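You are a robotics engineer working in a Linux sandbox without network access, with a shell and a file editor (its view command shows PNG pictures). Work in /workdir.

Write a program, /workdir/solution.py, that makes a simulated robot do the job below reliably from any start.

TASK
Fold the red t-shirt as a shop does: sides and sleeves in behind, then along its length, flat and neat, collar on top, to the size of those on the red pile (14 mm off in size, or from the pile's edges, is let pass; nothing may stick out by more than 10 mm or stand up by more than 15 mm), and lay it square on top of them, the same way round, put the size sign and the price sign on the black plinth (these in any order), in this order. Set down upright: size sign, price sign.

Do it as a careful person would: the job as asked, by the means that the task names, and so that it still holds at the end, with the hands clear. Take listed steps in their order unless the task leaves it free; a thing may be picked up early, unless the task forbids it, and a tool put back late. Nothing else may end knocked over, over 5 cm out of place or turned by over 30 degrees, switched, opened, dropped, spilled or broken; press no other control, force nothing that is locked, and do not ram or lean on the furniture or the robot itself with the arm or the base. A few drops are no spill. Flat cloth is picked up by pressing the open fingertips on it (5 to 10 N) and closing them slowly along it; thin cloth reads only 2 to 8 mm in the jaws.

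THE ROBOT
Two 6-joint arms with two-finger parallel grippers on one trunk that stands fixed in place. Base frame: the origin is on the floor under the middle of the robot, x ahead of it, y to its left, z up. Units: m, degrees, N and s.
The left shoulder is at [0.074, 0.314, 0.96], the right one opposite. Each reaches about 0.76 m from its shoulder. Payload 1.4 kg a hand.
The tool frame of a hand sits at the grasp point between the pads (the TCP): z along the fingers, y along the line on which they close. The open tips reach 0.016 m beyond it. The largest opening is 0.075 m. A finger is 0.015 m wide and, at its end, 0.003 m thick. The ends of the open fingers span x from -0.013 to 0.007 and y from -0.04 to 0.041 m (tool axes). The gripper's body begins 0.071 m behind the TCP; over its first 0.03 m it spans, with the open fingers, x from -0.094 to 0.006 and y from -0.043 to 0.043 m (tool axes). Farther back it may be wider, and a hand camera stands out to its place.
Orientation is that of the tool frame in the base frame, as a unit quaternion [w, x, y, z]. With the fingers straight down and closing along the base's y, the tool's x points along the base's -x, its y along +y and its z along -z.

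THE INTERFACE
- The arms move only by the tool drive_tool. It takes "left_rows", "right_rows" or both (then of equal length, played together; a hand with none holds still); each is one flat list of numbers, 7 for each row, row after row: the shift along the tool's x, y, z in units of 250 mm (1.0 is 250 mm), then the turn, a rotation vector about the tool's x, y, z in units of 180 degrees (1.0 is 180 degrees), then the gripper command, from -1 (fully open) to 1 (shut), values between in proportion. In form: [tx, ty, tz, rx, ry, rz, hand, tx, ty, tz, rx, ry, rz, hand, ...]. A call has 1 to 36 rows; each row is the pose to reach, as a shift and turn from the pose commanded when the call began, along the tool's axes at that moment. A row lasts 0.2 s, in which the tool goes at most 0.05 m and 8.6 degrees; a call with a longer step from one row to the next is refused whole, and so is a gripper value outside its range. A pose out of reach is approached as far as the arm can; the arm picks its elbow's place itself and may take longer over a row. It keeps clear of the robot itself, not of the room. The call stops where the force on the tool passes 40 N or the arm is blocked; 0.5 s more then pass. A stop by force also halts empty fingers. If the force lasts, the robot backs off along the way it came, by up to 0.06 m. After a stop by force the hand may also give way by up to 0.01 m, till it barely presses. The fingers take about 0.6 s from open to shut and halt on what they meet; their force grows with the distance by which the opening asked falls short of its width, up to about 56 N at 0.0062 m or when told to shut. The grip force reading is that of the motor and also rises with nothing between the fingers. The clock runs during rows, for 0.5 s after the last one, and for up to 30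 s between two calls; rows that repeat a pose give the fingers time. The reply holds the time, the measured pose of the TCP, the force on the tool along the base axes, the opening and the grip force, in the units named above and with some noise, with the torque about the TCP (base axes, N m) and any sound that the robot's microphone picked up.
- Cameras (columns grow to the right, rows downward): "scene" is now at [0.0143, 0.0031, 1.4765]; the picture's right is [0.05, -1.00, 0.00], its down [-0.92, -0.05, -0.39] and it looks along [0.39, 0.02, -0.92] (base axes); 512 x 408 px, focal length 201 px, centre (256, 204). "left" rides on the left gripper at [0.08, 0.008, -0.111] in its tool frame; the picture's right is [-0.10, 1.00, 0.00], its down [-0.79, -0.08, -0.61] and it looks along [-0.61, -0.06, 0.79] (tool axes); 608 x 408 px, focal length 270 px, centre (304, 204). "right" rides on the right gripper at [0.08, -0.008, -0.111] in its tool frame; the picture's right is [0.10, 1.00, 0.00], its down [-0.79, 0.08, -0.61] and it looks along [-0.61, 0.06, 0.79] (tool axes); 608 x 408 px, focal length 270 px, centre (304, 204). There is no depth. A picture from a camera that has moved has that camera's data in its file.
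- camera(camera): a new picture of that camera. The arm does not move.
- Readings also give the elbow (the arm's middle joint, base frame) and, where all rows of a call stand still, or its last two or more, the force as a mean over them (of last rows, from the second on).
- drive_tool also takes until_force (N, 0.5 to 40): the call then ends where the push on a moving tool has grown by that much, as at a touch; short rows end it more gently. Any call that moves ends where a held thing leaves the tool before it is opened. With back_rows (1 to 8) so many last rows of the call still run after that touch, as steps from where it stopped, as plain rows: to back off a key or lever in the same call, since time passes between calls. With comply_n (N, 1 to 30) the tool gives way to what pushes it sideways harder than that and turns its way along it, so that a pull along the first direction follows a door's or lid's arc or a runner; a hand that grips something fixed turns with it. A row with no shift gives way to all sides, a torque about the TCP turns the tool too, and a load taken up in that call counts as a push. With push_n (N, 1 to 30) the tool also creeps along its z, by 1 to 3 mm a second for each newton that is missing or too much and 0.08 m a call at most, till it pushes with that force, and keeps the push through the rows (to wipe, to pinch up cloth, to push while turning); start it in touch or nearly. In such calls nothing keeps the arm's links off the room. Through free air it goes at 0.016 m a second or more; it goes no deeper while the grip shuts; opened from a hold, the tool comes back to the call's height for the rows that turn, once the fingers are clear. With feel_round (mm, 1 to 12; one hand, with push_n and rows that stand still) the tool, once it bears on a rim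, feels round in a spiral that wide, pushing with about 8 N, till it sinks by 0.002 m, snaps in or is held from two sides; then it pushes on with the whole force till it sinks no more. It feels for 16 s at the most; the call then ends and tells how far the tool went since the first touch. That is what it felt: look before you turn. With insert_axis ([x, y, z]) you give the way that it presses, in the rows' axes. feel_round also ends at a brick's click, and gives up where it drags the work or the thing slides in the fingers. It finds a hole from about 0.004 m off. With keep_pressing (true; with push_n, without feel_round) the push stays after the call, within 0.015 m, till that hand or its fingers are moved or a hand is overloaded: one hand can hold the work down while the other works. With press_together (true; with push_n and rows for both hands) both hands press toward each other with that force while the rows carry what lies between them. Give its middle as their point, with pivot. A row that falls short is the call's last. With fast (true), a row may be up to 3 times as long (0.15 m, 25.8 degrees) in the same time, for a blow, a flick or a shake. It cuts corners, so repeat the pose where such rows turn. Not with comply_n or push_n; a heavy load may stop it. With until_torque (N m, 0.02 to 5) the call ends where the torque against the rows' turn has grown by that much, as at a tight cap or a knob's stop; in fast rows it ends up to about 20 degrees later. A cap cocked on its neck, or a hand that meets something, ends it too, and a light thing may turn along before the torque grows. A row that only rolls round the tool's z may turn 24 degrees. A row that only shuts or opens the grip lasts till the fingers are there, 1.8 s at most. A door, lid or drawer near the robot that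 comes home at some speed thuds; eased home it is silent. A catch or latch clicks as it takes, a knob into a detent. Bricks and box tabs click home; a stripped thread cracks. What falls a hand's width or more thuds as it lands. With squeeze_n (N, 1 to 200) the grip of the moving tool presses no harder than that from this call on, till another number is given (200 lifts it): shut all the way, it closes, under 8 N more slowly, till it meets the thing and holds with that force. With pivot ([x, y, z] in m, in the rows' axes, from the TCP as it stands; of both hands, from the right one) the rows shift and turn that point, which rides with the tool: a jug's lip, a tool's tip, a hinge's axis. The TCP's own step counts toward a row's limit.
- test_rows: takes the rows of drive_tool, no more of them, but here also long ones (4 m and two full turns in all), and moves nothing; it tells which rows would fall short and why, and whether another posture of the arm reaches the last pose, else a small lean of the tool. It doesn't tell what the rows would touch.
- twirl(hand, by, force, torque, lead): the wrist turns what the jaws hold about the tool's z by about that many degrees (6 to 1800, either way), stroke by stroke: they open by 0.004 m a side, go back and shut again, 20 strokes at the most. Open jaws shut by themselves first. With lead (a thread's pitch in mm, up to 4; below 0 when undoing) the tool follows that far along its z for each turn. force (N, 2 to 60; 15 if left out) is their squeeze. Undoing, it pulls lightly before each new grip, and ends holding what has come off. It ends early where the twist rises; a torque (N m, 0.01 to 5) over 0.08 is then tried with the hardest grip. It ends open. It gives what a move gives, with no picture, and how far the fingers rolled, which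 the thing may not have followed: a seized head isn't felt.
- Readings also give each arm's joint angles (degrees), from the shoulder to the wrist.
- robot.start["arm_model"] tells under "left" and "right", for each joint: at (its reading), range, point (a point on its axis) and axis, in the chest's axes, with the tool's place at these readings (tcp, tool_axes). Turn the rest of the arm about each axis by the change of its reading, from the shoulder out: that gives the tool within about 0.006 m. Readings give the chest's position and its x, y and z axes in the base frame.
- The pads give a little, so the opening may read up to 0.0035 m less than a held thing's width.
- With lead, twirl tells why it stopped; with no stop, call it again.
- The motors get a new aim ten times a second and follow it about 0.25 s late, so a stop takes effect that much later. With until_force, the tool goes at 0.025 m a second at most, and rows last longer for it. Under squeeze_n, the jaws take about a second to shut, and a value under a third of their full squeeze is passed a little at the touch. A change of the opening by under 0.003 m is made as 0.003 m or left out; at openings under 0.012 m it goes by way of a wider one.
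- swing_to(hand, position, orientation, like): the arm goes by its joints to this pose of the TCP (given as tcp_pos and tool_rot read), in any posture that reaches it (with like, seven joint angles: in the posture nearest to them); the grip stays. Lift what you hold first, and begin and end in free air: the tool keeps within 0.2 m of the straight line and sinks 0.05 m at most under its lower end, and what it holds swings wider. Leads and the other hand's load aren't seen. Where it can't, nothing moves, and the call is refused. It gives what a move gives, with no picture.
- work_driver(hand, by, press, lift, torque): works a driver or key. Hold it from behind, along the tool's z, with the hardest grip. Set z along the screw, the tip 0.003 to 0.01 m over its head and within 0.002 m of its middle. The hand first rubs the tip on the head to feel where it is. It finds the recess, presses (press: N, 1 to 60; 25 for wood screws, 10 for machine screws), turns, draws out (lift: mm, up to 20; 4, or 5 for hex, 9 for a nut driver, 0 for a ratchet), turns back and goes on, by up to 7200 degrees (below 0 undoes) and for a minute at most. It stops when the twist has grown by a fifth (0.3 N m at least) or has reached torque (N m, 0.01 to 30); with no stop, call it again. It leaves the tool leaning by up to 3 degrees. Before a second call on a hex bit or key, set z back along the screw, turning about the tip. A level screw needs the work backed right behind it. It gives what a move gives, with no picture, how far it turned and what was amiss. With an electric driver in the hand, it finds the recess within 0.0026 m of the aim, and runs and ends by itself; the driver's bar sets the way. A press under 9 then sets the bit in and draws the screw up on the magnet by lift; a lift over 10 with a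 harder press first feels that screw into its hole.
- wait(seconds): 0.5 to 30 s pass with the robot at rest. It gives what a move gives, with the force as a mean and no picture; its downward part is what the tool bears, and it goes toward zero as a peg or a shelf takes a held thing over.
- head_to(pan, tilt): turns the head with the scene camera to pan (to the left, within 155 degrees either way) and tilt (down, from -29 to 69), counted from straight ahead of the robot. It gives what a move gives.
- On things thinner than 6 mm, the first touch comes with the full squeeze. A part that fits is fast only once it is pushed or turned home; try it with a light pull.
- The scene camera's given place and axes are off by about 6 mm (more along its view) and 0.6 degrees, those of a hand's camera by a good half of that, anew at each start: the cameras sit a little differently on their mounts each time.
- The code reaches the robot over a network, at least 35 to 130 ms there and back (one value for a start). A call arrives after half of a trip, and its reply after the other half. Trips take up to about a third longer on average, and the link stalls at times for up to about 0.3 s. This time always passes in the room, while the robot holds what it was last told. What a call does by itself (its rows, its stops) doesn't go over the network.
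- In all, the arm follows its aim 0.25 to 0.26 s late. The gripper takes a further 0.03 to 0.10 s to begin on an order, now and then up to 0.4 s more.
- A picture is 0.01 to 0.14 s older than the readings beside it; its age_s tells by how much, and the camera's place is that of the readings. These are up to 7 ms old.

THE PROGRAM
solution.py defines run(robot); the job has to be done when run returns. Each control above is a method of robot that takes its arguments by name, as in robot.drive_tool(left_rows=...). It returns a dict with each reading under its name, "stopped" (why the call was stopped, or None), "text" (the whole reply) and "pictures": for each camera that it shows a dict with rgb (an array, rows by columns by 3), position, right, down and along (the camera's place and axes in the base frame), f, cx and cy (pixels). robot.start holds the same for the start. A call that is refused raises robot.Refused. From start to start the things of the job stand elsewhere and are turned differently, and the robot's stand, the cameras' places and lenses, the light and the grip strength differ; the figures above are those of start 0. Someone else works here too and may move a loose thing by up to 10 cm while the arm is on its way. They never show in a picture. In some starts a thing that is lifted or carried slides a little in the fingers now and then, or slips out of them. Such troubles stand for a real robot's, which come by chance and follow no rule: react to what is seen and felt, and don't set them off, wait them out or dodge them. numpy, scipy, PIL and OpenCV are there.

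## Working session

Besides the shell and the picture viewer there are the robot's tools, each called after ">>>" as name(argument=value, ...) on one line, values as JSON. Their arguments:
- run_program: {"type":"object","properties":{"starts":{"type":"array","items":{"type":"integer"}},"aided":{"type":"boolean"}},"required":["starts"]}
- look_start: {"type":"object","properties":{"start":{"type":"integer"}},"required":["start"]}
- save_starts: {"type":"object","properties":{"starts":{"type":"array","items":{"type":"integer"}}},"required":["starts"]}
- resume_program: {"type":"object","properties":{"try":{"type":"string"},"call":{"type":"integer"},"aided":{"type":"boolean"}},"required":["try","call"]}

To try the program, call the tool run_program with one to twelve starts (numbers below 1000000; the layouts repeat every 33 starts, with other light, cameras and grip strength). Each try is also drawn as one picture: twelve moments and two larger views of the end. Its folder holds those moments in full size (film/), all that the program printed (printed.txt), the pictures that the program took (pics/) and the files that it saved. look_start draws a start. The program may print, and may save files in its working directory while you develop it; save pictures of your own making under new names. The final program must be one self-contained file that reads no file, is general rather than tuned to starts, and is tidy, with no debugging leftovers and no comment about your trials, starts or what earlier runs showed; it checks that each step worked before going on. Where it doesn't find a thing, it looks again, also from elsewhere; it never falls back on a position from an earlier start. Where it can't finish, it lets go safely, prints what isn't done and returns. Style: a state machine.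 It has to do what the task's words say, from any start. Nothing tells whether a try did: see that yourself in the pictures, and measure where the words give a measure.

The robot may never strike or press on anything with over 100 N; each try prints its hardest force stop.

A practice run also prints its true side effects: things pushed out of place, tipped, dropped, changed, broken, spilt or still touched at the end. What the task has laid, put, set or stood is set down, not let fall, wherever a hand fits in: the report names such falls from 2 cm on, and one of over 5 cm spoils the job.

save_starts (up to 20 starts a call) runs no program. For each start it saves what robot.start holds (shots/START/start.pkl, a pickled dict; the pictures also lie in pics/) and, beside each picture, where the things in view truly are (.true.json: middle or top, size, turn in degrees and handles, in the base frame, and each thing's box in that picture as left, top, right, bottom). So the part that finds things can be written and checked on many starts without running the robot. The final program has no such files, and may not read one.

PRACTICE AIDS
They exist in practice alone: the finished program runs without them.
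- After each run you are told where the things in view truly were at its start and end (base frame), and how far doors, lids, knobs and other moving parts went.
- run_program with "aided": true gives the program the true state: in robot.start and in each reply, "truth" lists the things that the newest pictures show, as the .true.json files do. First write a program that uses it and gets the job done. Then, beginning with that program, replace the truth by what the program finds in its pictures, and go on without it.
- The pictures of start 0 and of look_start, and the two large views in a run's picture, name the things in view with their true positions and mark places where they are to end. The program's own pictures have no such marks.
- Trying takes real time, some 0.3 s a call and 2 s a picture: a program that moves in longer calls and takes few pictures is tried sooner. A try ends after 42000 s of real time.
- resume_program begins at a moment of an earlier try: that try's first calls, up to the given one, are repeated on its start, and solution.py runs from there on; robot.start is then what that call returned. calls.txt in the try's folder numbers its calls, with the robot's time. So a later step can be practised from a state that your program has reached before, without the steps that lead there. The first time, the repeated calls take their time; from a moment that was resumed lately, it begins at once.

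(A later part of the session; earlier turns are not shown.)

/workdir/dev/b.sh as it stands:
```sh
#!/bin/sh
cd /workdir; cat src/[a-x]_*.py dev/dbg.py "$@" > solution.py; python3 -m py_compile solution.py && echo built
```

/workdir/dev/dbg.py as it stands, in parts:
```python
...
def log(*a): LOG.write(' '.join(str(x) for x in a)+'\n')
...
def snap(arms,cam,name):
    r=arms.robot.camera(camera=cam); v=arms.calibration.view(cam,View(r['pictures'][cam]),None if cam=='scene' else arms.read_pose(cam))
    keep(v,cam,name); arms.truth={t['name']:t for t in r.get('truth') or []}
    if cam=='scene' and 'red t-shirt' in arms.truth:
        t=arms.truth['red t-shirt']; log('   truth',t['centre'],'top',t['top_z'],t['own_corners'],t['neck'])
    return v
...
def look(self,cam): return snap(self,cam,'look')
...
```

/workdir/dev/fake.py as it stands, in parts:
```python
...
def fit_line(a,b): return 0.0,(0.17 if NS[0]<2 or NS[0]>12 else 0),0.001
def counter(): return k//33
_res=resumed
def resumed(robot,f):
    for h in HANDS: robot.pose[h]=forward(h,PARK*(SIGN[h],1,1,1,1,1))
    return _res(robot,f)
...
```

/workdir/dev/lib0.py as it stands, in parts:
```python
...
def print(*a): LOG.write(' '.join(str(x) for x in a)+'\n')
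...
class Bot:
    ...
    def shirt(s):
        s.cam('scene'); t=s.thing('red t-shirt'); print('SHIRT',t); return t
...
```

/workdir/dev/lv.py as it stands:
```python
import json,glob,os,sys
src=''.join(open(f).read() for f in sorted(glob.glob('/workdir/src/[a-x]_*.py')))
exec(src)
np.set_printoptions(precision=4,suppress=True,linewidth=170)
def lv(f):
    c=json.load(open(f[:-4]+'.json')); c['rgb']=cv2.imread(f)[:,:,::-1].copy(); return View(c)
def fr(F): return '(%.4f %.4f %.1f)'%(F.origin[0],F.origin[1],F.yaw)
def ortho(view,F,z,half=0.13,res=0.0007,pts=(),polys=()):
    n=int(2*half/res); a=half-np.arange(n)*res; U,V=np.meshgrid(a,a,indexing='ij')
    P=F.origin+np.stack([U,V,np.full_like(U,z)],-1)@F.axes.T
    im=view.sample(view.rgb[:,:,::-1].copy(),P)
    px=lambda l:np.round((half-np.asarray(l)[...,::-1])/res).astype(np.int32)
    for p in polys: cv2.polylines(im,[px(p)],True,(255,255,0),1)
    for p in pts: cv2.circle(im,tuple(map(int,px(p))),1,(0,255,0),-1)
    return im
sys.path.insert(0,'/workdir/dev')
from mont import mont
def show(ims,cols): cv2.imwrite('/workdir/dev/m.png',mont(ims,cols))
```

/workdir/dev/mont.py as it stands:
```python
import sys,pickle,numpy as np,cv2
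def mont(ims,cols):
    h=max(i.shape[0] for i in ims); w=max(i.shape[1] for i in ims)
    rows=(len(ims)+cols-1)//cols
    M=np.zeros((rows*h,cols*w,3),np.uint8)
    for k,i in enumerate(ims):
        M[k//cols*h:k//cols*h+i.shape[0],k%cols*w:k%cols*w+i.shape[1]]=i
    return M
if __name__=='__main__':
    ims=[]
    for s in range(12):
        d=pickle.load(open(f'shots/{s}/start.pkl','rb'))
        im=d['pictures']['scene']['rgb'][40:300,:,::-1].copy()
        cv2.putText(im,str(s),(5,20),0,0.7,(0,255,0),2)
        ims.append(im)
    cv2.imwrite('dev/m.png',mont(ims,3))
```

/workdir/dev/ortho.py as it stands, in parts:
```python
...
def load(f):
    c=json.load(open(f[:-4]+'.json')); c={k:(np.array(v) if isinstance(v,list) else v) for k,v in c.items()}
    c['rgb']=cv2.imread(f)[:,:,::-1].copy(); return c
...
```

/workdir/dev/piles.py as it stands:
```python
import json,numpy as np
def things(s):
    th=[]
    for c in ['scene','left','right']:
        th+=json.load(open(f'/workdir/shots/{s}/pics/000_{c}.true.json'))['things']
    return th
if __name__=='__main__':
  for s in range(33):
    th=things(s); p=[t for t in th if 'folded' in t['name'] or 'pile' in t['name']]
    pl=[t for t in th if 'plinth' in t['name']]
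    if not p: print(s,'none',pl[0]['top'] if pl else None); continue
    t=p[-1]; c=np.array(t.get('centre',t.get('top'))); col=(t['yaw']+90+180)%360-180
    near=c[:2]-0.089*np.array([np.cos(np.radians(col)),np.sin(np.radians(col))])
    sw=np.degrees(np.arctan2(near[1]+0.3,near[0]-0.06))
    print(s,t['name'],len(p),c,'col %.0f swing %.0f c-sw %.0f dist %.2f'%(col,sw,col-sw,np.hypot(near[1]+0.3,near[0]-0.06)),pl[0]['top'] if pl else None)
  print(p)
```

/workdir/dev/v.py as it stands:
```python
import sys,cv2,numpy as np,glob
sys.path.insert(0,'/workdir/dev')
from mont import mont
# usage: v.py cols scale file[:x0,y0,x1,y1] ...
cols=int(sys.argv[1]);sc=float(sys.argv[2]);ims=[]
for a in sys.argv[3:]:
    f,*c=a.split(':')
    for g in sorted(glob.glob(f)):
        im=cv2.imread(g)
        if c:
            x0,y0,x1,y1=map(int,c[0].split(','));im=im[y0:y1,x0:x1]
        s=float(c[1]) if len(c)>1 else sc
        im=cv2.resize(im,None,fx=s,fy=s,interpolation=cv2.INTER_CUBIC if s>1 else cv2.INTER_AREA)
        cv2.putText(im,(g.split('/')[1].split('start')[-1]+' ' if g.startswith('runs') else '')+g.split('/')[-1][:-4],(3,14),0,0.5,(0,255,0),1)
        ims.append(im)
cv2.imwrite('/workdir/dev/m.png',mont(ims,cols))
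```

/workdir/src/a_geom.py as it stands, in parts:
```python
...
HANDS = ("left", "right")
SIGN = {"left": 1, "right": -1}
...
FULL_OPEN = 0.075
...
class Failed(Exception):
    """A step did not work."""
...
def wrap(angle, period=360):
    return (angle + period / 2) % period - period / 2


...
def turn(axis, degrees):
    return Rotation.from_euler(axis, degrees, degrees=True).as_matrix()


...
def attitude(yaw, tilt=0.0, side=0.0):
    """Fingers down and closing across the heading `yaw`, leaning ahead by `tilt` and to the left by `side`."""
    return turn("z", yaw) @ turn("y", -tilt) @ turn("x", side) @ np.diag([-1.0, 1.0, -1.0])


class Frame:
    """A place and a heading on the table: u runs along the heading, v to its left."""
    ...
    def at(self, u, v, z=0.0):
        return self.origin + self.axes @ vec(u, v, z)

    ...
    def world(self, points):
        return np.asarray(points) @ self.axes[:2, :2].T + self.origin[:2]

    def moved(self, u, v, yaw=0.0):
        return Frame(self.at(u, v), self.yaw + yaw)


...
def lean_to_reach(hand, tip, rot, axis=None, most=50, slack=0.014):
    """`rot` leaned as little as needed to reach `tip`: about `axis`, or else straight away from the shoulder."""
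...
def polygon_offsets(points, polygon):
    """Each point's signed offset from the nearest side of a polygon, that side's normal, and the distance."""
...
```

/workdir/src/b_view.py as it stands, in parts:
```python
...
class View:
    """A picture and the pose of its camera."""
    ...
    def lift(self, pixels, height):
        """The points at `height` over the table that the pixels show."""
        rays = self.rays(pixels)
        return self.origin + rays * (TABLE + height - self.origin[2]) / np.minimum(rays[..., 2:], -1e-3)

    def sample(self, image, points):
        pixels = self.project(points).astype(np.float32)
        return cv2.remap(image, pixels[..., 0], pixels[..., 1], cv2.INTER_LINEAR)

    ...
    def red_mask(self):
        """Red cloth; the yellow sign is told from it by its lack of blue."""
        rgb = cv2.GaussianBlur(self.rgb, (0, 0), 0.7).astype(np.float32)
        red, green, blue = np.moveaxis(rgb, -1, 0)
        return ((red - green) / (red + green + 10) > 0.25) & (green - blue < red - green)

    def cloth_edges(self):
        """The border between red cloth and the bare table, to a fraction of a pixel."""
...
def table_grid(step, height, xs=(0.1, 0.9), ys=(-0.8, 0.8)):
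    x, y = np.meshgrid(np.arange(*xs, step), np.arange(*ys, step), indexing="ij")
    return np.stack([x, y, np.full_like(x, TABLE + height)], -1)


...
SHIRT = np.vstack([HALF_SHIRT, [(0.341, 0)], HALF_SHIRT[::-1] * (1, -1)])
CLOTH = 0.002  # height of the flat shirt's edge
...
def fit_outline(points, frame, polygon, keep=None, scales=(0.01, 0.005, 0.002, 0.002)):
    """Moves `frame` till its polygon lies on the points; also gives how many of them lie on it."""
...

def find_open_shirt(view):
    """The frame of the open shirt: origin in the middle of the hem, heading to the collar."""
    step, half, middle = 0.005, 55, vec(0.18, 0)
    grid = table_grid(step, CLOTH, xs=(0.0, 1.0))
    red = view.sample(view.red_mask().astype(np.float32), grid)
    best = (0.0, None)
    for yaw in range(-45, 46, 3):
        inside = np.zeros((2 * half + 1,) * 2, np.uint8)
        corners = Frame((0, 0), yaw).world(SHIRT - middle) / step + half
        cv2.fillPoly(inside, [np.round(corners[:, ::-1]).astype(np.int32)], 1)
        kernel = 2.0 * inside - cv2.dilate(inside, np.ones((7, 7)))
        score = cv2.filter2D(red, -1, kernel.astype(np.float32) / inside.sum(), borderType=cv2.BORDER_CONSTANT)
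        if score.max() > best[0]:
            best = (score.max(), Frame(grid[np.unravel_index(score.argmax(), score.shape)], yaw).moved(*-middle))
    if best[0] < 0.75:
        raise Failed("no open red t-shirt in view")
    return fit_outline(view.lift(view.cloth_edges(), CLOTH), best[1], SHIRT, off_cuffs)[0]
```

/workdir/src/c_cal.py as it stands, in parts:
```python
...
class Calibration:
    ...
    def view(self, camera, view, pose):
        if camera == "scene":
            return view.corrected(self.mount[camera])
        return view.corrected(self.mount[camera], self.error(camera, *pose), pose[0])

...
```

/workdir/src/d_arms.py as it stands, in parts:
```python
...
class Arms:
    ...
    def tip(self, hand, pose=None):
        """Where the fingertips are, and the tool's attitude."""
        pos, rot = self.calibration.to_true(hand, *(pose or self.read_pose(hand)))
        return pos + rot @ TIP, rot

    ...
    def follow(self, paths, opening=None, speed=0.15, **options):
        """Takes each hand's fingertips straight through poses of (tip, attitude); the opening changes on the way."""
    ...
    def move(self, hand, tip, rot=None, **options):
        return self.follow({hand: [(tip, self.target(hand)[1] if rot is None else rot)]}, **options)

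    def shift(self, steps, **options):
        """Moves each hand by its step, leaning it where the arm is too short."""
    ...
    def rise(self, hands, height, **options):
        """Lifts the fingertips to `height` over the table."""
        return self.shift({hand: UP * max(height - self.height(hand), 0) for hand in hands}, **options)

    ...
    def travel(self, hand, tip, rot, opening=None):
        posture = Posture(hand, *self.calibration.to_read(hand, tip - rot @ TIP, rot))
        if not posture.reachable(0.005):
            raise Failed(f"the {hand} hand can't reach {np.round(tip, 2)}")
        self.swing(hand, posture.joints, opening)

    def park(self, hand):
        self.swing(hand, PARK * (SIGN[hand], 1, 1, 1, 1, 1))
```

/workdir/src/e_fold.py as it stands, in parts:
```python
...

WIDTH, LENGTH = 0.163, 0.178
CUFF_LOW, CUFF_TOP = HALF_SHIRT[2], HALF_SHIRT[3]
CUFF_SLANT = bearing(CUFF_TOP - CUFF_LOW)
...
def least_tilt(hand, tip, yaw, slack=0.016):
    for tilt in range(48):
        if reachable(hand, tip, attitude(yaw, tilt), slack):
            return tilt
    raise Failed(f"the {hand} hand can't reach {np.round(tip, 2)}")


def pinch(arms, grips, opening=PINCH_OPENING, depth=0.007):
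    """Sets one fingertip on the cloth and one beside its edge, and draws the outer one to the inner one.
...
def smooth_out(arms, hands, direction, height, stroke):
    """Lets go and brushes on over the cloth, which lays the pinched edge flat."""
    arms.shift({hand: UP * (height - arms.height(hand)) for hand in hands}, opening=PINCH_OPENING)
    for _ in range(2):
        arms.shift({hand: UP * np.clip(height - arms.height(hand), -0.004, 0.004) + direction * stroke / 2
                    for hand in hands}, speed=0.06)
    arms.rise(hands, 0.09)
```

View /workdir/dev/m.png

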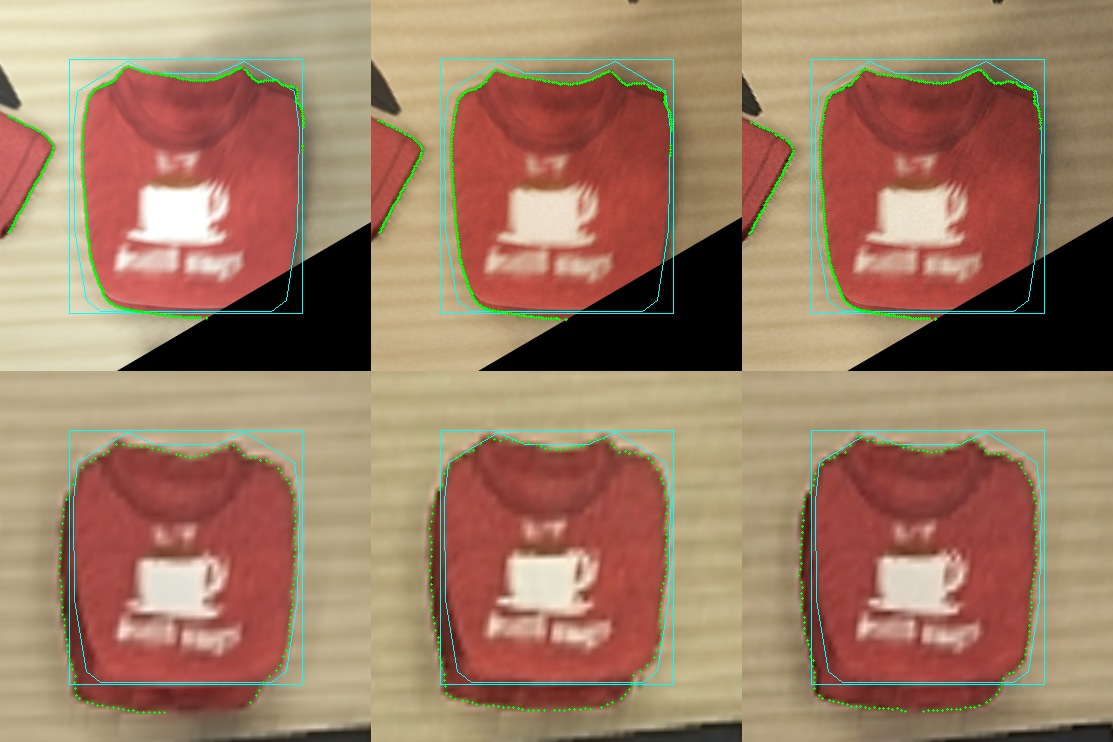

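```bash
cd /workdir; python3 - <<'E'
s=open('src/b_view.py').read()
old=s[s.index('def find_open_shirt'):]
new='''def match_outline(view, mask, polygon, height, yaws):
    """Where on the table the polygon covers the mask best, and how well."""
    step = 0.005
    middle = (polygon.min(0) + polygon.max(0)) / 2
    half = int(np.linalg.norm(polygon - middle, axis=1).max() / step) + 6
    grid = table_grid(step, height, xs=(0.0, 1.0))
    seen = view.sample(mask.astype(np.float32), grid)
    best = (0.0, None)
    for yaw in yaws:
        inside = np.zeros((2 * half + 1,) * 2, np.uint8)
        corners = Frame((0, 0), yaw).world(polygon - middle) / step + half
        cv2.fillPoly(inside, [np.round(corners[:, ::-1]).astype(np.int32)], 1)
        kernel = 2.0 * inside - cv2.dilate(inside, np.ones((7, 7)))
        score = cv2.filter2D(seen, -1, kernel.astype(np.float32) / inside.sum(), borderType=cv2.BORDER_CONSTANT)
        if score.max() > best[0]:
            best = (score.max(), Frame(grid[np.unravel_index(score.argmax(), score.shape)], yaw).moved(*-middle))
    return best


def find_open_shirt(view):
    """The frame of the open shirt: origin in the middle of the hem, heading to the collar."""
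    score, frame = match_outline(view, view.red_mask(), SHIRT, CLOTH, range(-45, 46, 3))
    if score < 0.75:
        raise Failed("no open red t-shirt in view")
    return fit_outline(view.lift(view.cloth_edges(), CLOTH), frame, SHIRT, off_cuffs)[0]


# A shop-folded shirt: its size, and its outline around its middle.
WIDTH, LENGTH = 0.163, 0.178
HALF_FOLDED = np.array([(-85, 55), (-76, 68), (-30, 76), (40, 77), (62, 74), (73, 57), (83, 41), (75, 22)]) / 1000
FOLDED = np.vstack([HALF_FOLDED, HALF_FOLDED[::-1] * (1, -1)])
PILE_TOP = 0.04


def red_blobs(view):
    """Masks of the red things on the table that are at least about as large as a folded shirt."""
    labels, count = ndimage.label(ndimage.binary_fill_holes(view.red_mask()))
    seen = view.sample(labels.astype(np.float32), table_grid(0.005, 0.02))
    return [labels == k for k in range(1, count + 1) if (seen == k).sum() * 0.005**2 > 0.5 * WIDTH * LENGTH]


def block_edges(view, frame, polygon, top):
    """The border of a rounded block; on the sides that face the camera it is the foot, on the others the top."""
    pixels = view.cloth_edges()
    local = frame.local(view.lift(pixels, top / 2))
    _, normals, distance = polygon_offsets(local, polygon)
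    facing = ((frame.local(view.origin) - local) * normals).sum(1) > 0
    return view.lift(pixels, np.where(facing, 0.008, top - 0.008)[:, None])[distance < 0.03]


def find_pile(view, near=None, top=PILE_TOP):
    """The frame of the pile: origin in its middle, heading to the collar."""
    yaws = range(-48, 49, 3) if near is None else near.yaw + np.arange(-39, 40, 3)
    found = [match_outline(view, blob, FOLDED * 1.05, top / 2, yaws) for blob in red_blobs(view)]
    found = [(score, frame) for score, frame in found if score > 0.75]
    if not found:
        raise Failed("the red pile is not in view")
    frame = max(found, key=lambda f: f[0] if near is None else -np.linalg.norm(f[1].origin - near.origin))[1]
    for _ in range(2):
        frame = fit_outline(block_edges(view, frame, FOLDED, top), frame, FOLDED, scales=(0.008, 0.004))[0]
    return frame
'''
open('src/b_view.py','w').write(s.replace(old,new))
s=open('src/e_fold.py').read(); open('src/e_fold.py','w').write(s.replace('WIDTH, LENGTH = 0.163, 0.178\n',''))
E
cat > dev/t2.py <<'E'
exec(open('/workdir/dev/lv.py').read())
import pickle,time
from piles import things
ims=[]
for s in range(33):
    th=[t for t in things(s) if 'folded' in t['name'] and t['centre'][2]>0.76]
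    v=View(pickle.load(open(f'shots/{s}/start.pkl','rb'))['pictures']['scene'])
    t0=time.time()
    try: F=find_pile(v)
    except Failed as e: print(s,e,len(red_blobs(v)),th and th[0]['centre']); continue
    print(s,fr(F),th and ((F.origin-th[0]['centre'])[:2]*1000).round(0).tolist(),th and round(wrap(F.yaw-th[0]['yaw']-90),1),'%.1fs'%(time.time()-t0))
for s in (31,64,97):
    L=open(f'runs/013_start{s}/log.txt').read().split('\n'); l=[x for x in L if x.startswith('pile')][0]
    print(l,[fr(find_pile(lv(f))) for f in glob.glob(f'runs/013_start{s}/v*done_s.png')])
E
python3 dev/t2.py
```

```text
0 the red pile is not in view 1 [0.573, -0.278, 0.77]
1 (0.4867 -0.4091 -3.7) [-1.0, 16.0] 0.3 0.2s
2 the red pile is not in view 1 [0.518, -0.334, 0.77]
3 (0.5564 -0.3560 2.9) [-11.0, -4.0] -1.1 0.2s
4 (0.5681 -0.2793 7.4) [-12.0, 4.0] -1.6 0.2s
5 the red pile is not in view 1 [0.58, -0.304, 0.77]
6 (0.5904 -0.4068 7.6) [11.0, -4.0] -1.4 0.2s
7 (0.4316 0.0252 -3.5) [] [] 0.1s
8 (0.5411 -0.5053 -23.7) [-26.0, 21.0] -3.7 0.2s
9 (0.3681 -0.0066 0.2) [-192.0, 383.0] -16.8 0.1s
10 (0.5242 0.0322 0.1) [-39.0, 431.0] 21.1 0.1s
11 (0.4417 0.1115 13.7) [-128.0, 388.0] 9.7 0.1s
12 the red pile is not in view 1 [0.466, -0.319, 0.77]
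13 (0.4610 0.0097 8.6) [] [] 0.1s
14 the red pile is not in view 1 []
15 (0.5151 0.0837 17.7) [60.0, 497.0] 25.7 0.1s
16 the red pile is not in view 1 []
17 (0.3927 0.0254 7.0) [-196.0, 369.0] 9.0 0.1s
18 the red pile is not in view 1 []
19 (0.5581 -0.4653 32.6) [-10.0, -5.0] -1.4 0.2s
20 (0.4465 -0.0846 -1.1) [] [] 0.1s
21 the red pile is not in view 1 []
22 (0.3638 0.0260 12.4) [-42.0, 506.0] 15.4 0.1s
23 (0.3671 -0.0471 1.6) [] [] 0.1s
24 the red pile is not in view 1 []
25 (0.3714 -0.0189 -1.0) [-127.0, 377.0] -31.0 0.2s
26 the red pile is not in view 1 [0.442, -0.471, 0.77]
27 (0.3338 0.1583 1.4) [-189.0, 436.0] 18.4 0.1s
28 (0.5935 -0.4466 -3.3) [-0.0, 0.0] -0.3 0.2s
29 (0.3544 -0.0442 4.7) [-106.0, 395.0] 26.7 0.1s
30 the red pile is not in view 1 []
31 the red pile is not in view 1 [0.522, -0.304, 0.77]
32 (0.4346 0.1452 -10.9) [-66.0, 375.0] -23.9 0.1s
pile (0.5286 -0.3065 -6.8) ['(0.5247 -0.3025 -6.0)', '(0.5249 -0.3024 -5.9)']
pile (0.5287 -0.3074 -6.8) ['(0.5277 -0.3034 -6.4)', '(0.5276 -0.3032 -6.3)']
pile (0.5284 -0.3077 -6.9) ['(0.5263 -0.3026 -6.5)', '(0.5263 -0.3026 -6.4)']
```

```bash
cd /workdir; python3 - <<'E'
s=open('src/b_view.py').read()
s=s.replace('''    """Masks of the red things on the table that are at least about as large as a folded shirt."""''','''    """Masks of the red things on the table that are about as large as a folded shirt."""''')
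s=s.replace('''    return [labels == k for k in range(1, count + 1) if (seen == k).sum() * 0.005**2 > 0.5 * WIDTH * LENGTH]''','''    return [labels == k for k in range(1, count + 1) if 0.6 < (seen == k).sum() * 0.005**2 / (WIDTH * LENGTH) < 1.7]''')
old=s[s.index('def find_pile'):]
new='''def find_block(view, polygon, top, near=None):
    """The frame of a folded shirt or a pile of them: the one nearest to `near`, and heading about as that does."""
    yaws = range(-48, 49, 3) if near is None else near.yaw + np.arange(-42, 43, 3)
    found = [match_outline(view, blob, polygon * 1.05, top / 2, yaws) for blob in red_blobs(view)]
    found = [(score, frame) for score, frame in found if score > 0.75]
    if not found:
        raise Failed("no folded red t-shirt in view")
    frame = max(found, key=lambda f: f[0] if near is None else -np.linalg.norm(f[1].origin - near.origin))[1]
    for _ in range(2):
        frame = fit_outline(block_edges(view, frame, polygon, top), frame, polygon, scales=(0.008, 0.004))[0]
    return frame
'''
open('src/b_view.py','w').write(s.replace(old,new))
E
cat > dev/e11.py <<'E'
HALF_PACKAGE=np.array([(-89,78),(0,80),(72,78),(86,45),(80,20)])/1000
PACKAGE=np.vstack([HALF_PACKAGE,HALF_PACKAGE[::-1]*(1,-1)])
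def between(a,b,s): return Frame(a.origin+(b.origin-a.origin)*s,a.yaw+(b.yaw-a.yaw)*s)
def drag(arms,hand,frames,heading,height,above,speed=0.08,opening=FULL_OPEN):
    """heading: of the hand relative to the frames"""
    path=[between(a,b,s) for a,b in zip(frames,frames[1:]) for s in np.linspace(0,1,int(max(np.linalg.norm(a.origin-b.origin)/0.02,abs(a.yaw-b.yaw)/7))+2)[1:]]
    tilt=max(least_tilt(hand,f.at(0,0,height),f.yaw+heading,0.02) for f in frames[:1]+path); log('drag tilt',tilt)
    f=frames[0]; rot=attitude(f.yaw+heading,tilt)
    arms.travel(hand,f.at(0,0,above+0.05),lean_to_reach(hand,f.at(0,0,above+0.05),rot,slack=0.02),opening)
    arms.move(hand,f.at(0,0,above+0.005),rot,speed=0.08); arms.move(hand,f.at(0,0,height),rot,speed=0.04)
    arms.follow({hand:[(f.at(0,0,height),attitude(f.yaw+heading,tilt)) for f in path]},speed=speed)
    arms.rise([hand],above+0.06)

def collar_lay(arms,pk,pile,vg=0.058,tilt=33,opening=0.03,spread=0.006,zrel=0.02,back=0.006,sweep=0.02,stroke=0.05,lead=0.007,depth=0.007):
    log('LAY',{k:v for k,v in locals().items() if isinstance(v,(float,int,str,tuple))})
    v=arms.look('scene'); l=pk.local(block_edges(v,pk,PACKAGE,0.022))
    fold=np.median(l[(l[:,0]<-0.06)&(np.abs(l[:,1])<0.055),0])
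    end={h:np.median(l[(l[:,0]>0.04)&(np.abs(l[:,1]+SIGN[h]*vg)<0.01),0]) for h in HANDS}; log('fold',fold,'end',end)
    yaw=wrap(pk.yaw+180); inward=-pk.axes[:,0]
    grips={h:(pk.at(end[h],-vg*SIGN[h]),inward,lean_to_reach(h,pk.at(end[h],-vg*SIGN[h],0.05),attitude(yaw-90*SIGN[h],tilt),slack=0.02)) for h in HANDS}
    ok=pinch(arms,grips,opening,depth)
    snap(arms,'right','grip')
    if not ok: raise Failed('collar pinch')
    g={h:pk.local(arms.tip(h)[0]) for h in HANDS}; log(' g',g); u0=np.mean([g[h][0] for h in HANDS]); half=(g['right'][1]-g['left'][1])/2+spread
    mid=(g['right'][1]+g['left'][1])/2; skew=g['left'][0]-u0; free=u0-fold
    start=pk.moved(u0,mid); start=Frame(start.origin,yaw)
    def poses(F,u,z):
        out={}
        for h in HANDS:
            t=F.at(u,half*SIGN[h],z); out[h]=(t,lean_to_reach(h,t,attitude(F.yaw-90*SIGN[h],tilt),slack=0.016))
        return out
    def go(pp,speed): arms.follow({h:[p[h] for p in pp] for h in HANDS},speed=speed)
    hang=PILE_TOP+free+0.035
    go([poses(start,0.07*(1-np.cos(a)),hang*np.sin(a)) for a in np.linspace(0,np.pi/2,7)[1:]],0.1)
    near=pile.moved(-LENGTH/2+0.002,-mid); a=start.moved(0.07,0); b=near.moved(0.012-lead,0)
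    go([poses(between(a,b,s),0,hang) for s in (0.25,0.5,0.75,1)],0.08)
    snap(arms,'scene','hang')
    u1=0.012-lead; u2=free-back
    go([poses(near,u1+(u2-u1)*su,PILE_TOP+zrel+(free+0.005-zrel)*sz) for su,sz in ((0,1),(0.15,0.9),(0.4,0.68),(0.65,0.43),(0.85,0.2),(1,0))],0.08)
    log(' laid',{h:near.local(arms.tip(h)[0]) for h in HANDS})
    snap(arms,'right','laid'); snap(arms,'scene','laid')
    arms.shift({h:near.axes[:,0]*0.013 for h in HANDS},opening=0.03,speed=0.02)
    snap(arms,'right','open')
    smooth_out(arms,HANDS,near.axes[:,0],PILE_TOP+sweep,stroke)
    for h in HANDS: arms.park(h)

def inspect(arms,pile):
    v=snap(arms,'scene','final')
    for h in HANDS:
        yaw=pile.yaw-60*SIGN[h]; d=turn('z',yaw)[:,0]
        arms.travel(h,pile.at(0,0,0.15)-d*0.12,attitude(yaw,25),FULL_OPEN); snap(arms,h,'side'); arms.park(h)

def run(robot):
    k=counter()
    arms=resumed(robot,'013_start229')
    try:
        v=arms.look('scene')
        home=find_block(v,FOLDED,PILE_TOP,Frame((0.53,-0.3),0)); pk=find_block(v,PACKAGE,0.022,Frame((0.43,0.04),0)); log('pile',fr(home),'pk',fr(pk))
        goal=Frame((0.41,0.15),pk.yaw+203)
        drag(arms,'left',[pk,goal],-128-pk.yaw,0.008,0.03,0.15); arms.park('left')
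        W=Frame((0.47,-0.07),0)
        drag(arms,'right',[home,Frame((home.origin[0],-0.14),0),W],0,PILE_TOP-0.008,PILE_TOP); arms.park('right')
        v=arms.look('scene')
        pile=find_block(v,FOLDED,PILE_TOP,W); pk=find_block(v,PACKAGE,0.022,Frame(goal.origin,180)); log('pile',fr(pile),'pk',fr(pk))
        if pile.origin[1]<-0.12: raise Failed('pile did not come')
        collar_lay(arms,pk,pile)
        inspect(arms,pile)
    except Exception as e:
        import traceback; log(traceback.format_exc())
E
cat >> dev/fake.py <<'E'
E
python3 - <<'E'
s=open('/workdir/dev/fake.py').read()
s=s.replace("def counter():","def find_block(view,polygon,top,near=None): return near\ndef block_edges(view,frame,polygon,top):\n    a=np.linspace(0,1,30)[:,None,None]; return frame.world((polygon+(np.roll(polygon,-1,0)-polygon)*a).reshape(-1,2))\ndef counter():")
open('/workdir/dev/fake.py','w').write(s)
E
dev/b.sh dev/e11.py; python3 dev/fake.py 31 14; python3 - <<'E'
exec(open('/workdir/dev/lv.py').read())
HALF_PACKAGE=np.array([(-89,78),(0,80),(72,78),(86,45),(80,20)])/1000
PACKAGE=np.vstack([HALF_PACKAGE,HALF_PACKAGE[::-1]*(1,-1)])
ims=[]
for f,g in (('v01_look_s',Frame((0.43,0.04),0)),('v04_spun_s',Frame((0.43,0.06),180))):
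    v=lv('/workdir/runs/016_start229/'+f+'.png'); F=find_block(v,PACKAGE,0.022,g); print(fr(F)); ims.append(ortho(v,F,0.012,pts=F.local(block_edges(v,F,PACKAGE,0.022)),polys=[PACKAGE]))
show(ims,2)
E
```

```text
built
  #33 t=69.9 l n=3 tip=[583.4  -6.   60. ] d=[-0.  0.  0.] z=[ 0.13 -0.62 -0.77] F=[0, 0, 0] w=30.0 gf=0 wall=1   
  #33 t=69.9 r n=3 tip=[ 583.4 -134.2   60. ] d=[-0. -0.  0.] z=[ 0.03  0.56 -0.83] F=[0, 0, 0] w=30.0 gf=0 wall=1   
  #34 t=70.6 l n=1 tip=[583.4  -6.   90. ] d=[-0.  0.  0.] z=[ 0.14 -0.63 -0.77] F=[0, 0, 0] w=30.0 gf=0 wall=1   
  #34 t=70.6 r n=1 tip=[ 583.4 -134.2   90. ] d=[-0. -0.  0.] z=[ 0.06  0.56 -0.83] F=[0, 0, 0] w=30.0 gf=0 wall=1   
  #35 t=76.7 l n=28 tip=[194.1 591.4 233.8] d=[0. 0. 0.] z=[ 0.04  0.11 -0.99] F=[0, 0, 0] w=30.0 gf=0 wall=1   
  #36 t=82.8 r n=28 tip=[ 192.9 -578.2  232.3] d=[-0. -0.  0.] z=[ 0.05 -0.05 -1.  ] F=[0, 0, 0] w=30.0 gf=0 wall=1   
  pic v09_final_s
  #38 t=87.7 l n=22 tip=[410.   33.9 150. ] d=[0. 0. 0.] z=[ 0.21 -0.37 -0.91] F=[0, 0, 0] w=75.0 gf=0 wall=1   
  pic v10_side_l
  #40 t=92.6 l n=22 tip=[194.1 591.4 233.8] d=[0. 0. 0.] z=[ 0.04  0.11 -0.99] F=[0, 0, 0] w=75.0 gf=0 wall=1   
  #41 t=97.7 r n=23 tip=[ 410.  -173.9  150. ] d=[-0. -0.  0.] z=[ 0.21  0.37 -0.91] F=[0, 0, 0] w=75.0 gf=0 wall=1   
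  pic v11_side_r
  #43 t=102.8 r n=23 tip=[ 192.9 -578.2  232.3] d=[-0. -0.  0.] z=[ 0.05 -0.05 -1.  ] F=[0, 0, 0] w=75.0 gf=0 wall=1   

(0.4563 0.0344 -3.0)
(0.4237 0.0697 156.8)
```

View /workdir/dev/m.png

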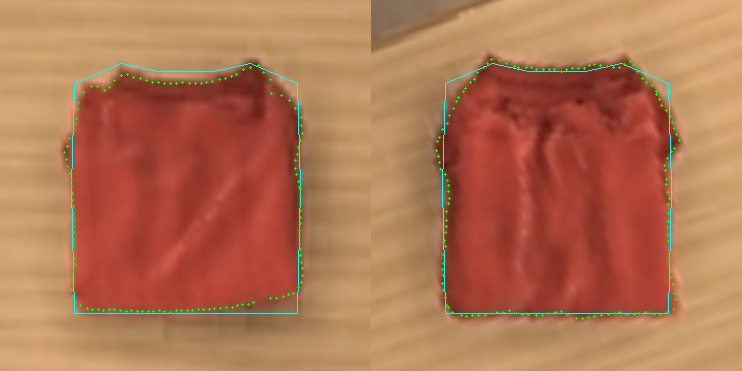

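```bash
cd /workdir; sed -i 's/collar_lay(arms,pk,pile)$/collar_lay(arms,pk,pile,opening=0.04)/' dev/e11.py; dev/b.sh dev/e11.py; echo 0 > dev/counter
```

```text
built
```

>>> resume_program(try="013_start229", call=93, aided=true)

```text
start 229: the program ran to its end; ended at 274 s after 43 calls; force stops 0; side effects: tee pile was pushed out of place; picture: runs/017_start229/film.png
truly, at the start (base frame, m): red t-shirt middle [0.51, 0.028, 0.742], its own corners (two of the hem, then the upper outer ends) [[0.32, -0.097, 0.742], [0.335, 0.172, 0.745], [0.609, 0.232, 0.743], [0.586, -0.186, 0.743]], the middle of its top edge [0.67, 0.019, 0.742], 100% lying open; size sign middle [0.4, 0.465, 0.761], turned -28.0 degrees; black plinth top [0.365, -0.34, 0.755], turned -90.0 degrees; price sign middle [0.527, 0.283, 0.761], turned 75.0 degrees; folded red t-shirt middle [0.522, -0.304, 0.77], turned -96.0 degrees; folded red t-shirt middle [0.518, -0.306, 0.75], turned -99.0 degrees
truly, at the end (base frame, m): red t-shirt middle [0.463, -0.114, 0.794], its own corners (two of the hem, then the upper outer ends) [[0.526, -0.102, 0.83], [0.529, -0.153, 0.813], [0.475, -0.112, 0.802], [0.473, -0.122, 0.798]], the middle of its top edge [0.515, -0.111, 0.818], 27% lying open; size sign middle [0.4, 0.465, 0.761], turned -28.0 degrees; black plinth top [0.365, -0.34, 0.755], turned -90.0 degrees; price sign middle [0.527, 0.283, 0.761], turned 75.0 degrees
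```

```bash
cd /workdir; cut -c1-175 runs/017_start229/log.txt | grep -v "pic v"; python3 dev/v.py 3 0.8 'runs/017*/v*look_s.png:130,120,380,270:1.95' 'runs/017*/v*grip_r.png' 'runs/017*/v*hang_s.png:130,120,380,270:1.95' 'runs/017*/v*laid_r.png' 'runs/017*/v*open_r.png' 'runs/017*/v*side_?.png'
```

```text
   truth [0.433, 0.036, 0.753] top 0.774 [[0.516, 0.0, 0.748], [0.508, 0.064, 0.747], [0.469, 0.028, 0.748], [0.465, 0.056, 0.75]] [0.526, 0.029, 0.742]
pile (0.5313 -0.3000 -5.3) pk (0.4562 0.0345 -3.1)
drag tilt 0
  #3 t=172.3 l n=34 tip=[456.5  34.8  79.5] d=[ 0.  0. -0.] z=[-0.01  0.   -1.  ] F=[-4.6, 4.0, 0.5] w=74.6 gf=0.1 wall=706   
  #4 t=173.5 l n=3 tip=[455.8  35.3  35.8] d=[-0.  1.  1.] z=[-0.  0. -1.] F=[-7.2, 5.7, 1.3] w=74.6 gf=0.0 wall=708   
  #5 t=174.9 l n=4 tip=[455.2  34.1   9.9] d=[-1. -0.  2.] z=[-0.01  0.   -1.  ] F=[-6.4, 6.1, 2.8] w=74.6 gf=0.0 wall=718   
  #6 t=181.5 l n=30 tip=[411.1 146.4   8.5] d=[ 1. -3.  0.] z=[-0.   -0.01 -1.  ] F=[1.5, -1.6, 0.6] w=74.6 gf=0.1 wall=813   
  #7 t=182.7 l n=3 tip=[409.9 148.1  89.8] d=[-0. -2.  0.] z=[-0.   -0.01 -1.  ] F=[-0.4, 0.7, -2.3] w=74.6 gf=0.1 wall=828   
  #8 t=186.6 l n=16 tip=[194.  591.8 232.5] d=[-0.  0. -1.] z=[ 0.03  0.1  -0.99] F=[-0.1, -0.9, -2.1] w=74.6 gf=0.1 wall=832   
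drag tilt 8
  #9 t=190.4 r n=15 tip=[ 530.7 -297.5   90.7] d=[-1.  3.  1.] z=[ 0.14 -0.01 -0.99] F=[-10.7, 0.8, -0.7] w=75.0 gf=0.1 wall=835   
  #10 t=191.6 r n=3 tip=[ 531.9 -298.6   47.6] d=[1. 1. 3.] z=[ 0.14 -0.01 -0.99] F=[0.8, 0.2, 1.4] w=75.0 gf=0.0 wall=835   
  #11 t=192.6 r n=2 tip=[ 532.1 -298.    35.3] d=[1. 2. 3.] z=[ 0.14 -0.01 -0.99] F=[-0.5, 0.6, 3.0] w=75.0 gf=0.0 wall=837   
  #12 t=198.7 r n=28 tip=[476.9 -72.4  34.4] d=[ 7. -2.  3.] z=[ 0.16 -0.01 -0.99] F=[6.7, -0.1, 4.4] w=74.8 gf=0.2 wall=847   
  #13 t=199.9 r n=3 tip=[469.4 -71.   95.8] d=[-1. -1. -2.] z=[ 0.14 -0.01 -0.99] F=[7.5, 2.8, -0.6] w=75.0 gf=0.1 wall=849   
  #14 t=204.6 r n=20 tip=[ 192.6 -577.5  233.1] d=[-0.  1.  1.] z=[ 0.04 -0.05 -1.  ] F=[1.7, -4.2, 0.8] w=75.0 gf=0.0 wall=852   
   truth [0.411, 0.157, 0.753] top 0.778 [[0.33, 0.196, 0.75], [0.336, 0.134, 0.747], [0.377, 0.168, 0.745], [0.38, 0.139, 0.749]] [0.319, 0.173, 0.742]
pile (0.4754 -0.1169 -3.6) pk (0.4092 0.1595 174.0)
LAY {'vg': 0.058, 'tilt': 33, 'opening': 0.04, 'spread': 0.006, 'zrel': 0.02, 'back': 0.006, 'sweep': 0.02, 'stroke': 0.05, 'lead': 0.007, 'depth': 0.007}
   truth [0.411, 0.157, 0.753] top 0.778 [[0.33, 0.196, 0.75], [0.336, 0.134, 0.747], [0.377, 0.168, 0.745], [0.38, 0.139, 0.749]] [0.319, 0.173, 0.742]
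fold -0.08968987265820394 end {'left': np.float64(0.07800935013422679), 'right': np.float64(0.07386509792575455)}
  #17 t=212.0 l n=30 tip=[353.5 225.8  50.9] d=[-0.  2.  1.] z=[-0.05 -0.54 -0.84] F=[-0.3, 0.7, 2.2] w=39.6 gf=0.1 wall=858   
  #18 t=218.4 r n=28 tip=[343.9 106.9  51.5] d=[-2. -1.  1.] z=[ 0.06  0.54 -0.84] F=[0.8, -0.4, 1.2] w=40.0 gf=0.1 wall=862   
  #19 t=219.7 l n=3 tip=[353.6 225.2   8.4] d=[-0.  1.  0.] z=[-0.05 -0.54 -0.84] F=[-0.5, 0.6, 2.4] w=39.6 gf=0.1 wall=875   
  #19 t=219.7 r n=3 tip=[345.6 108.9  10.7] d=[-0.  1.  3.] z=[ 0.06  0.54 -0.84] F=[-5.2, -4.9, 3.6] w=40.0 gf=0.0 wall=875   
  #20 t=220.9 l n=3 tip=[356.  219.    2.3] d=[ 3. -4.  9.] z=[-0.04 -0.57 -0.82] F=[-2.1, 4.5, 24.8] w=39.4 gf=0.0 wall=889   
  #20 t=220.9 r n=3 tip=[353.6 118.8   6.4] d=[ 7. 11. 13.] z=[ 0.09  0.58 -0.81] F=[-3.3, -3.2, 13.1] w=39.8 gf=0.1 wall=889   
  #21 t=222.8 l n=6 tip=[372.9 213.6   2.5] d=[ 0. -7.  9.] z=[-0.06 -0.58 -0.81] F=[-3.1, 4.9, 20.9] w=4.0 gf=16.2 wall=916   
  #21 t=222.8 r n=6 tip=[367.7 119.8   6.4] d=[ 2. 14. 13.] z=[ 0.06  0.59 -0.8 ] F=[-2.3, -1.2, 12.7] w=4.0 gf=53.6 wall=916   
 g {'left': array([ 0.0417, -0.0501]), 'right': array([0.0371, 0.0437])}
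  #23 t=226.4 l n=15 tip=[445.3 210.7 204.3] d=[-0. -1.  0.] z=[-0.06 -0.55 -0.83] F=[-6.4, 0.3, -2.4] w=3.2 gf=11.5 wall=964   
  #23 t=226.4 r n=15 tip=[433.8 106.3 203.3] d=[-1. -0. -1.] z=[ 0.08  0.56 -0.82] F=[-7.6, -5.8, -2.8] w=4.0 gf=53.9 wall=964   
  #24 t=231.1 l n=20 tip=[396.2 -55.7 205.5] d=[-1.  0.  1.] z=[-0.04 -0.55 -0.84] F=[-7.5, 6.3, -3.4] w=3.2 gf=11.3 wall=1021   
  #24 t=231.1 r n=20 tip=[ 390.8 -160.9  202.7] d=[ 0.  1. -1.] z=[ 0.04  0.54 -0.84] F=[-2.5, 0.2, -1.4] w=4.0 gf=54.3 wall=1021   
   truth [0.393, -0.11, 0.88] top 0.968 [[0.367, -0.087, 0.954], [0.373, -0.143, 0.945], [0.38, -0.098, 0.899], [0.391, -0.134, 0.893]] [0.36, -0.104, 0.946]
  #26 t=234.8 l n=15 tip=[514.1 -63.5  59.4] d=[-1. -0. -1.] z=[ 0.01 -0.58 -0.82] F=[-10.6, 6.7, 0.8] w=3.2 gf=11.1 wall=1077   
  #26 t=234.8 r n=15 tip=[ 506.9 -169.6   59.3] d=[-1. -1. -1.] z=[ 0.03  0.54 -0.84] F=[-4.0, -0.1, 0.1] w=4.0 gf=54.0 wall=1077   
 laid {'left': array([0.1223, 0.0526]), 'right': array([ 0.1218, -0.0538])}
   truth [0.461, -0.114, 0.795] top 0.832 [[0.498, -0.095, 0.813], [0.492, -0.15, 0.806], [0.477, -0.112, 0.799], [0.475, -0.122, 0.794]] [0.487, -0.112, 0.814]
  #29 t=236.4 l n=4 tip=[527.8 -64.3  60.3] d=[-0. -0.  0.] z=[ 0.03 -0.59 -0.8 ] F=[-7.3, 3.8, 0.0] w=29.6 gf=0.0 wall=1105   
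  #29 t=236.4 r n=4 tip=[ 521.3 -169.1   59.3] d=[ 0.  1. -1.] z=[ 0.04  0.54 -0.84] F=[-5.2, -0.1, 0.5] w=30.4 gf=0.0 wall=1105   
  #31 t=237.3 l n=1 tip=[527.4 -64.1  59.1] d=[-0. -0. -1.] z=[ 0.03 -0.6  -0.8 ] F=[3.0, -2.1, 0.2] w=29.6 gf=0.0 wall=1119   
  #31 t=237.3 r n=1 tip=[ 520.8 -169.5   59.1] d=[-0.  0. -2.] z=[ 0.04  0.54 -0.84] F=[2.5, 1.8, 0.2] w=30.4 gf=0.1 wall=1119   
  #32 t=238.5 l n=3 tip=[552.7 -65.2  60.5] d=[-0.  0.  0.] z=[ 0.08 -0.63 -0.77] F=[-10.2, 6.4, -0.9] w=29.6 gf=0.0 wall=1136   
  #32 t=238.5 r n=3 tip=[ 545.4 -171.5   62. ] d=[-1. -0.  0.] z=[ 0.04  0.54 -0.84] F=[-9.9, -1.6, 0.5] w=30.4 gf=0.1 wall=1136   
  #33 t=239.7 l n=3 tip=[577.6 -67.7  59.9] d=[-0. -1. -0.] z=[ 0.15 -0.68 -0.72] F=[-12.4, 5.8, 1.8] w=29.6 gf=0.2 wall=1153   
  #33 t=239.7 r n=3 tip=[ 570.4 -172.5   60.3] d=[-1.  0.  1.] z=[ 0.04  0.54 -0.84] F=[-11.4, -1.6, 0.3] w=30.4 gf=0.0 wall=1153   
  #34 t=240.7 l n=2 tip=[578.2 -66.6  88.1] d=[ 0.  1. -2.] z=[ 0.16 -0.68 -0.71] F=[1.6, -1.1, -0.6] w=29.6 gf=0.1 wall=1163   
  #34 t=240.7 r n=2 tip=[ 570.2 -172.6   88.9] d=[-1.  0. -0.] z=[ 0.04  0.54 -0.84] F=[-1.6, 0.7, -1.0] w=30.4 gf=0.0 wall=1163   
  #35 t=247.2 l n=29 tip=[196.6 591.1 233.4] d=[ 2. -0. -0.] z=[ 0.04  0.1  -0.99] F=[1.2, 1.2, 0.0] w=29.6 gf=0.2 wall=1167   
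  #36 t=253.2 r n=27 tip=[ 193.8 -577.3  231.4] d=[ 1.  1. -1.] z=[ 0.05 -0.05 -1.  ] F=[2.7, -5.6, 2.3] w=30.4 gf=0.1 wall=1171   
   truth [0.463, -0.114, 0.794] top 0.83 [[0.526, -0.102, 0.83], [0.529, -0.153, 0.813], [0.475, -0.112, 0.802], [0.473, -0.122, 0.798]] [0.515, -0.111, 0.818]
  #38 t=258.5 l n=23 tip=[421.3  -8.9 149.8] d=[-1.  0. -0.] z=[ 0.19 -0.38 -0.91] F=[1.8, -0.3, 1.1] w=75.0 gf=0.1 wall=1175   
  #40 t=263.9 l n=23 tip=[195.6 590.9 232.5] d=[ 1. -1. -1.] z=[ 0.04  0.11 -0.99] F=[-1.2, -2.3, -2.9] w=75.0 gf=0.1 wall=1180   
  #41 t=268.9 r n=22 tip=[ 407.9 -217.5  149.2] d=[-1. -1. -1.] z=[ 0.23  0.35 -0.91] F=[6.5, 0.6, 1.2] w=74.8 gf=0.0 wall=1183   
  #43 t=274.0 r n=22 tip=[ 193.  -576.9  232.3] d=[ 0.  1. -0.] z=[ 0.05 -0.05 -1.  ] F=[-1.1, 2.7, -1.9] w=74.8 gf=0.0 wall=1188   
```

View /workdir/dev/m.png

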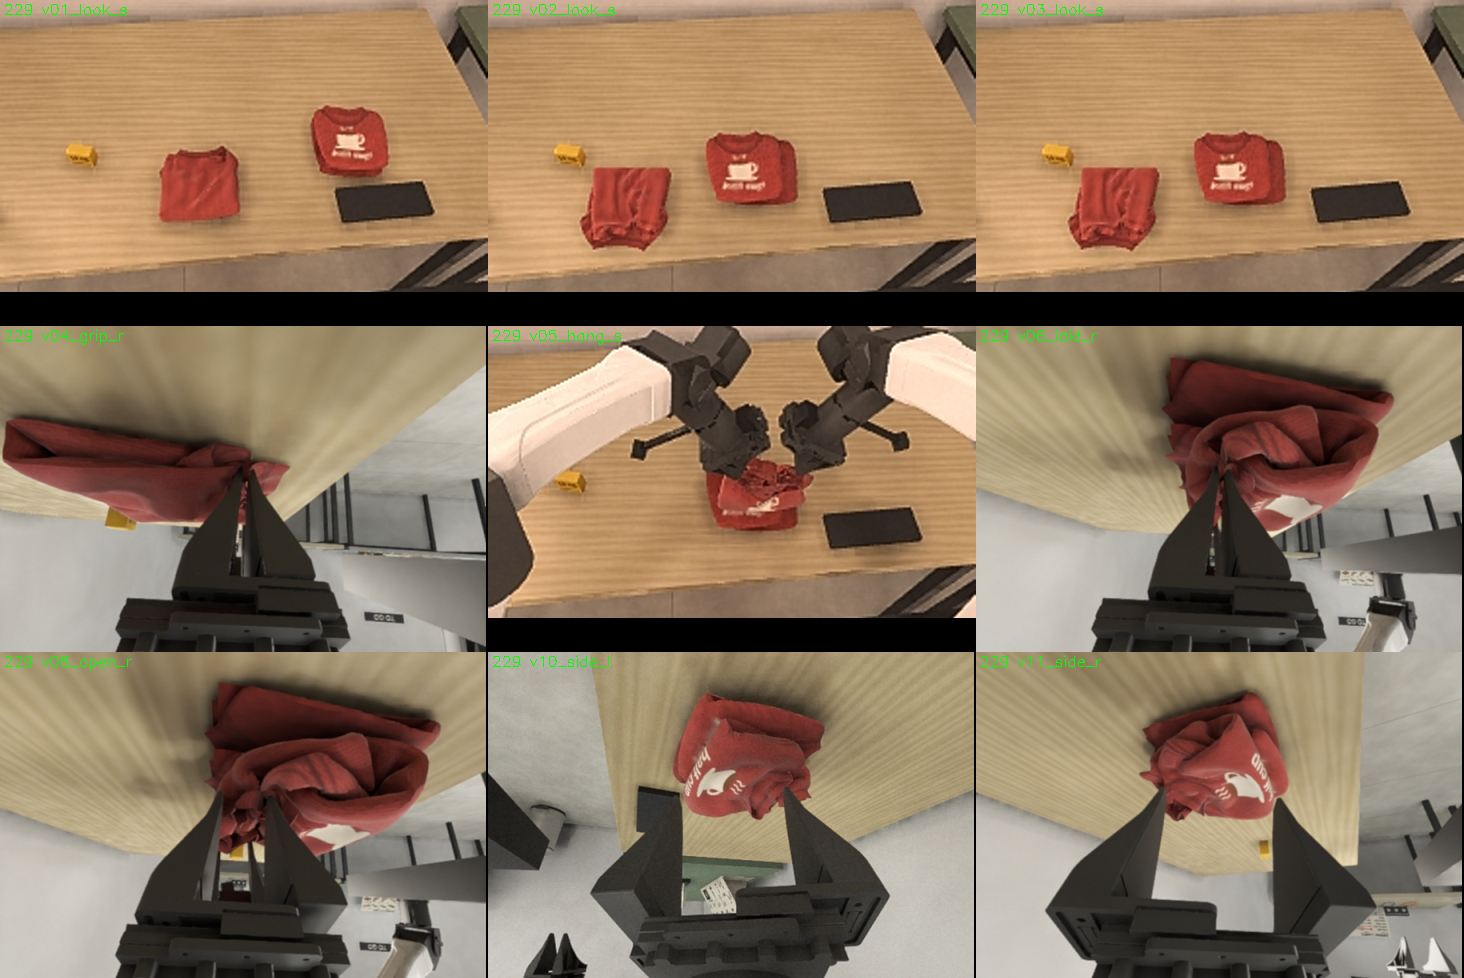

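```bash
cd /workdir; ls runs/017_start229/film; python3 dev/v.py 2 1.3 'runs/017*/v*hang_s.png:220,150,320,240:6' 'runs/017*/v*final_s.png:220,150,320,240:6' 'runs/017*/v*side_l.png:170,20,400,200:2.8' 'runs/017*/v*side_r.png:130,20,360,200:2.8'
```

```text
00_0s.png
01_24s.png
02_51s.png
03_72s.png
04_93s.png
05_112s.png
06_146s.png
07_174s.png
08_205s.png
09_218s.png
10_253s.png
11_274s.png
```

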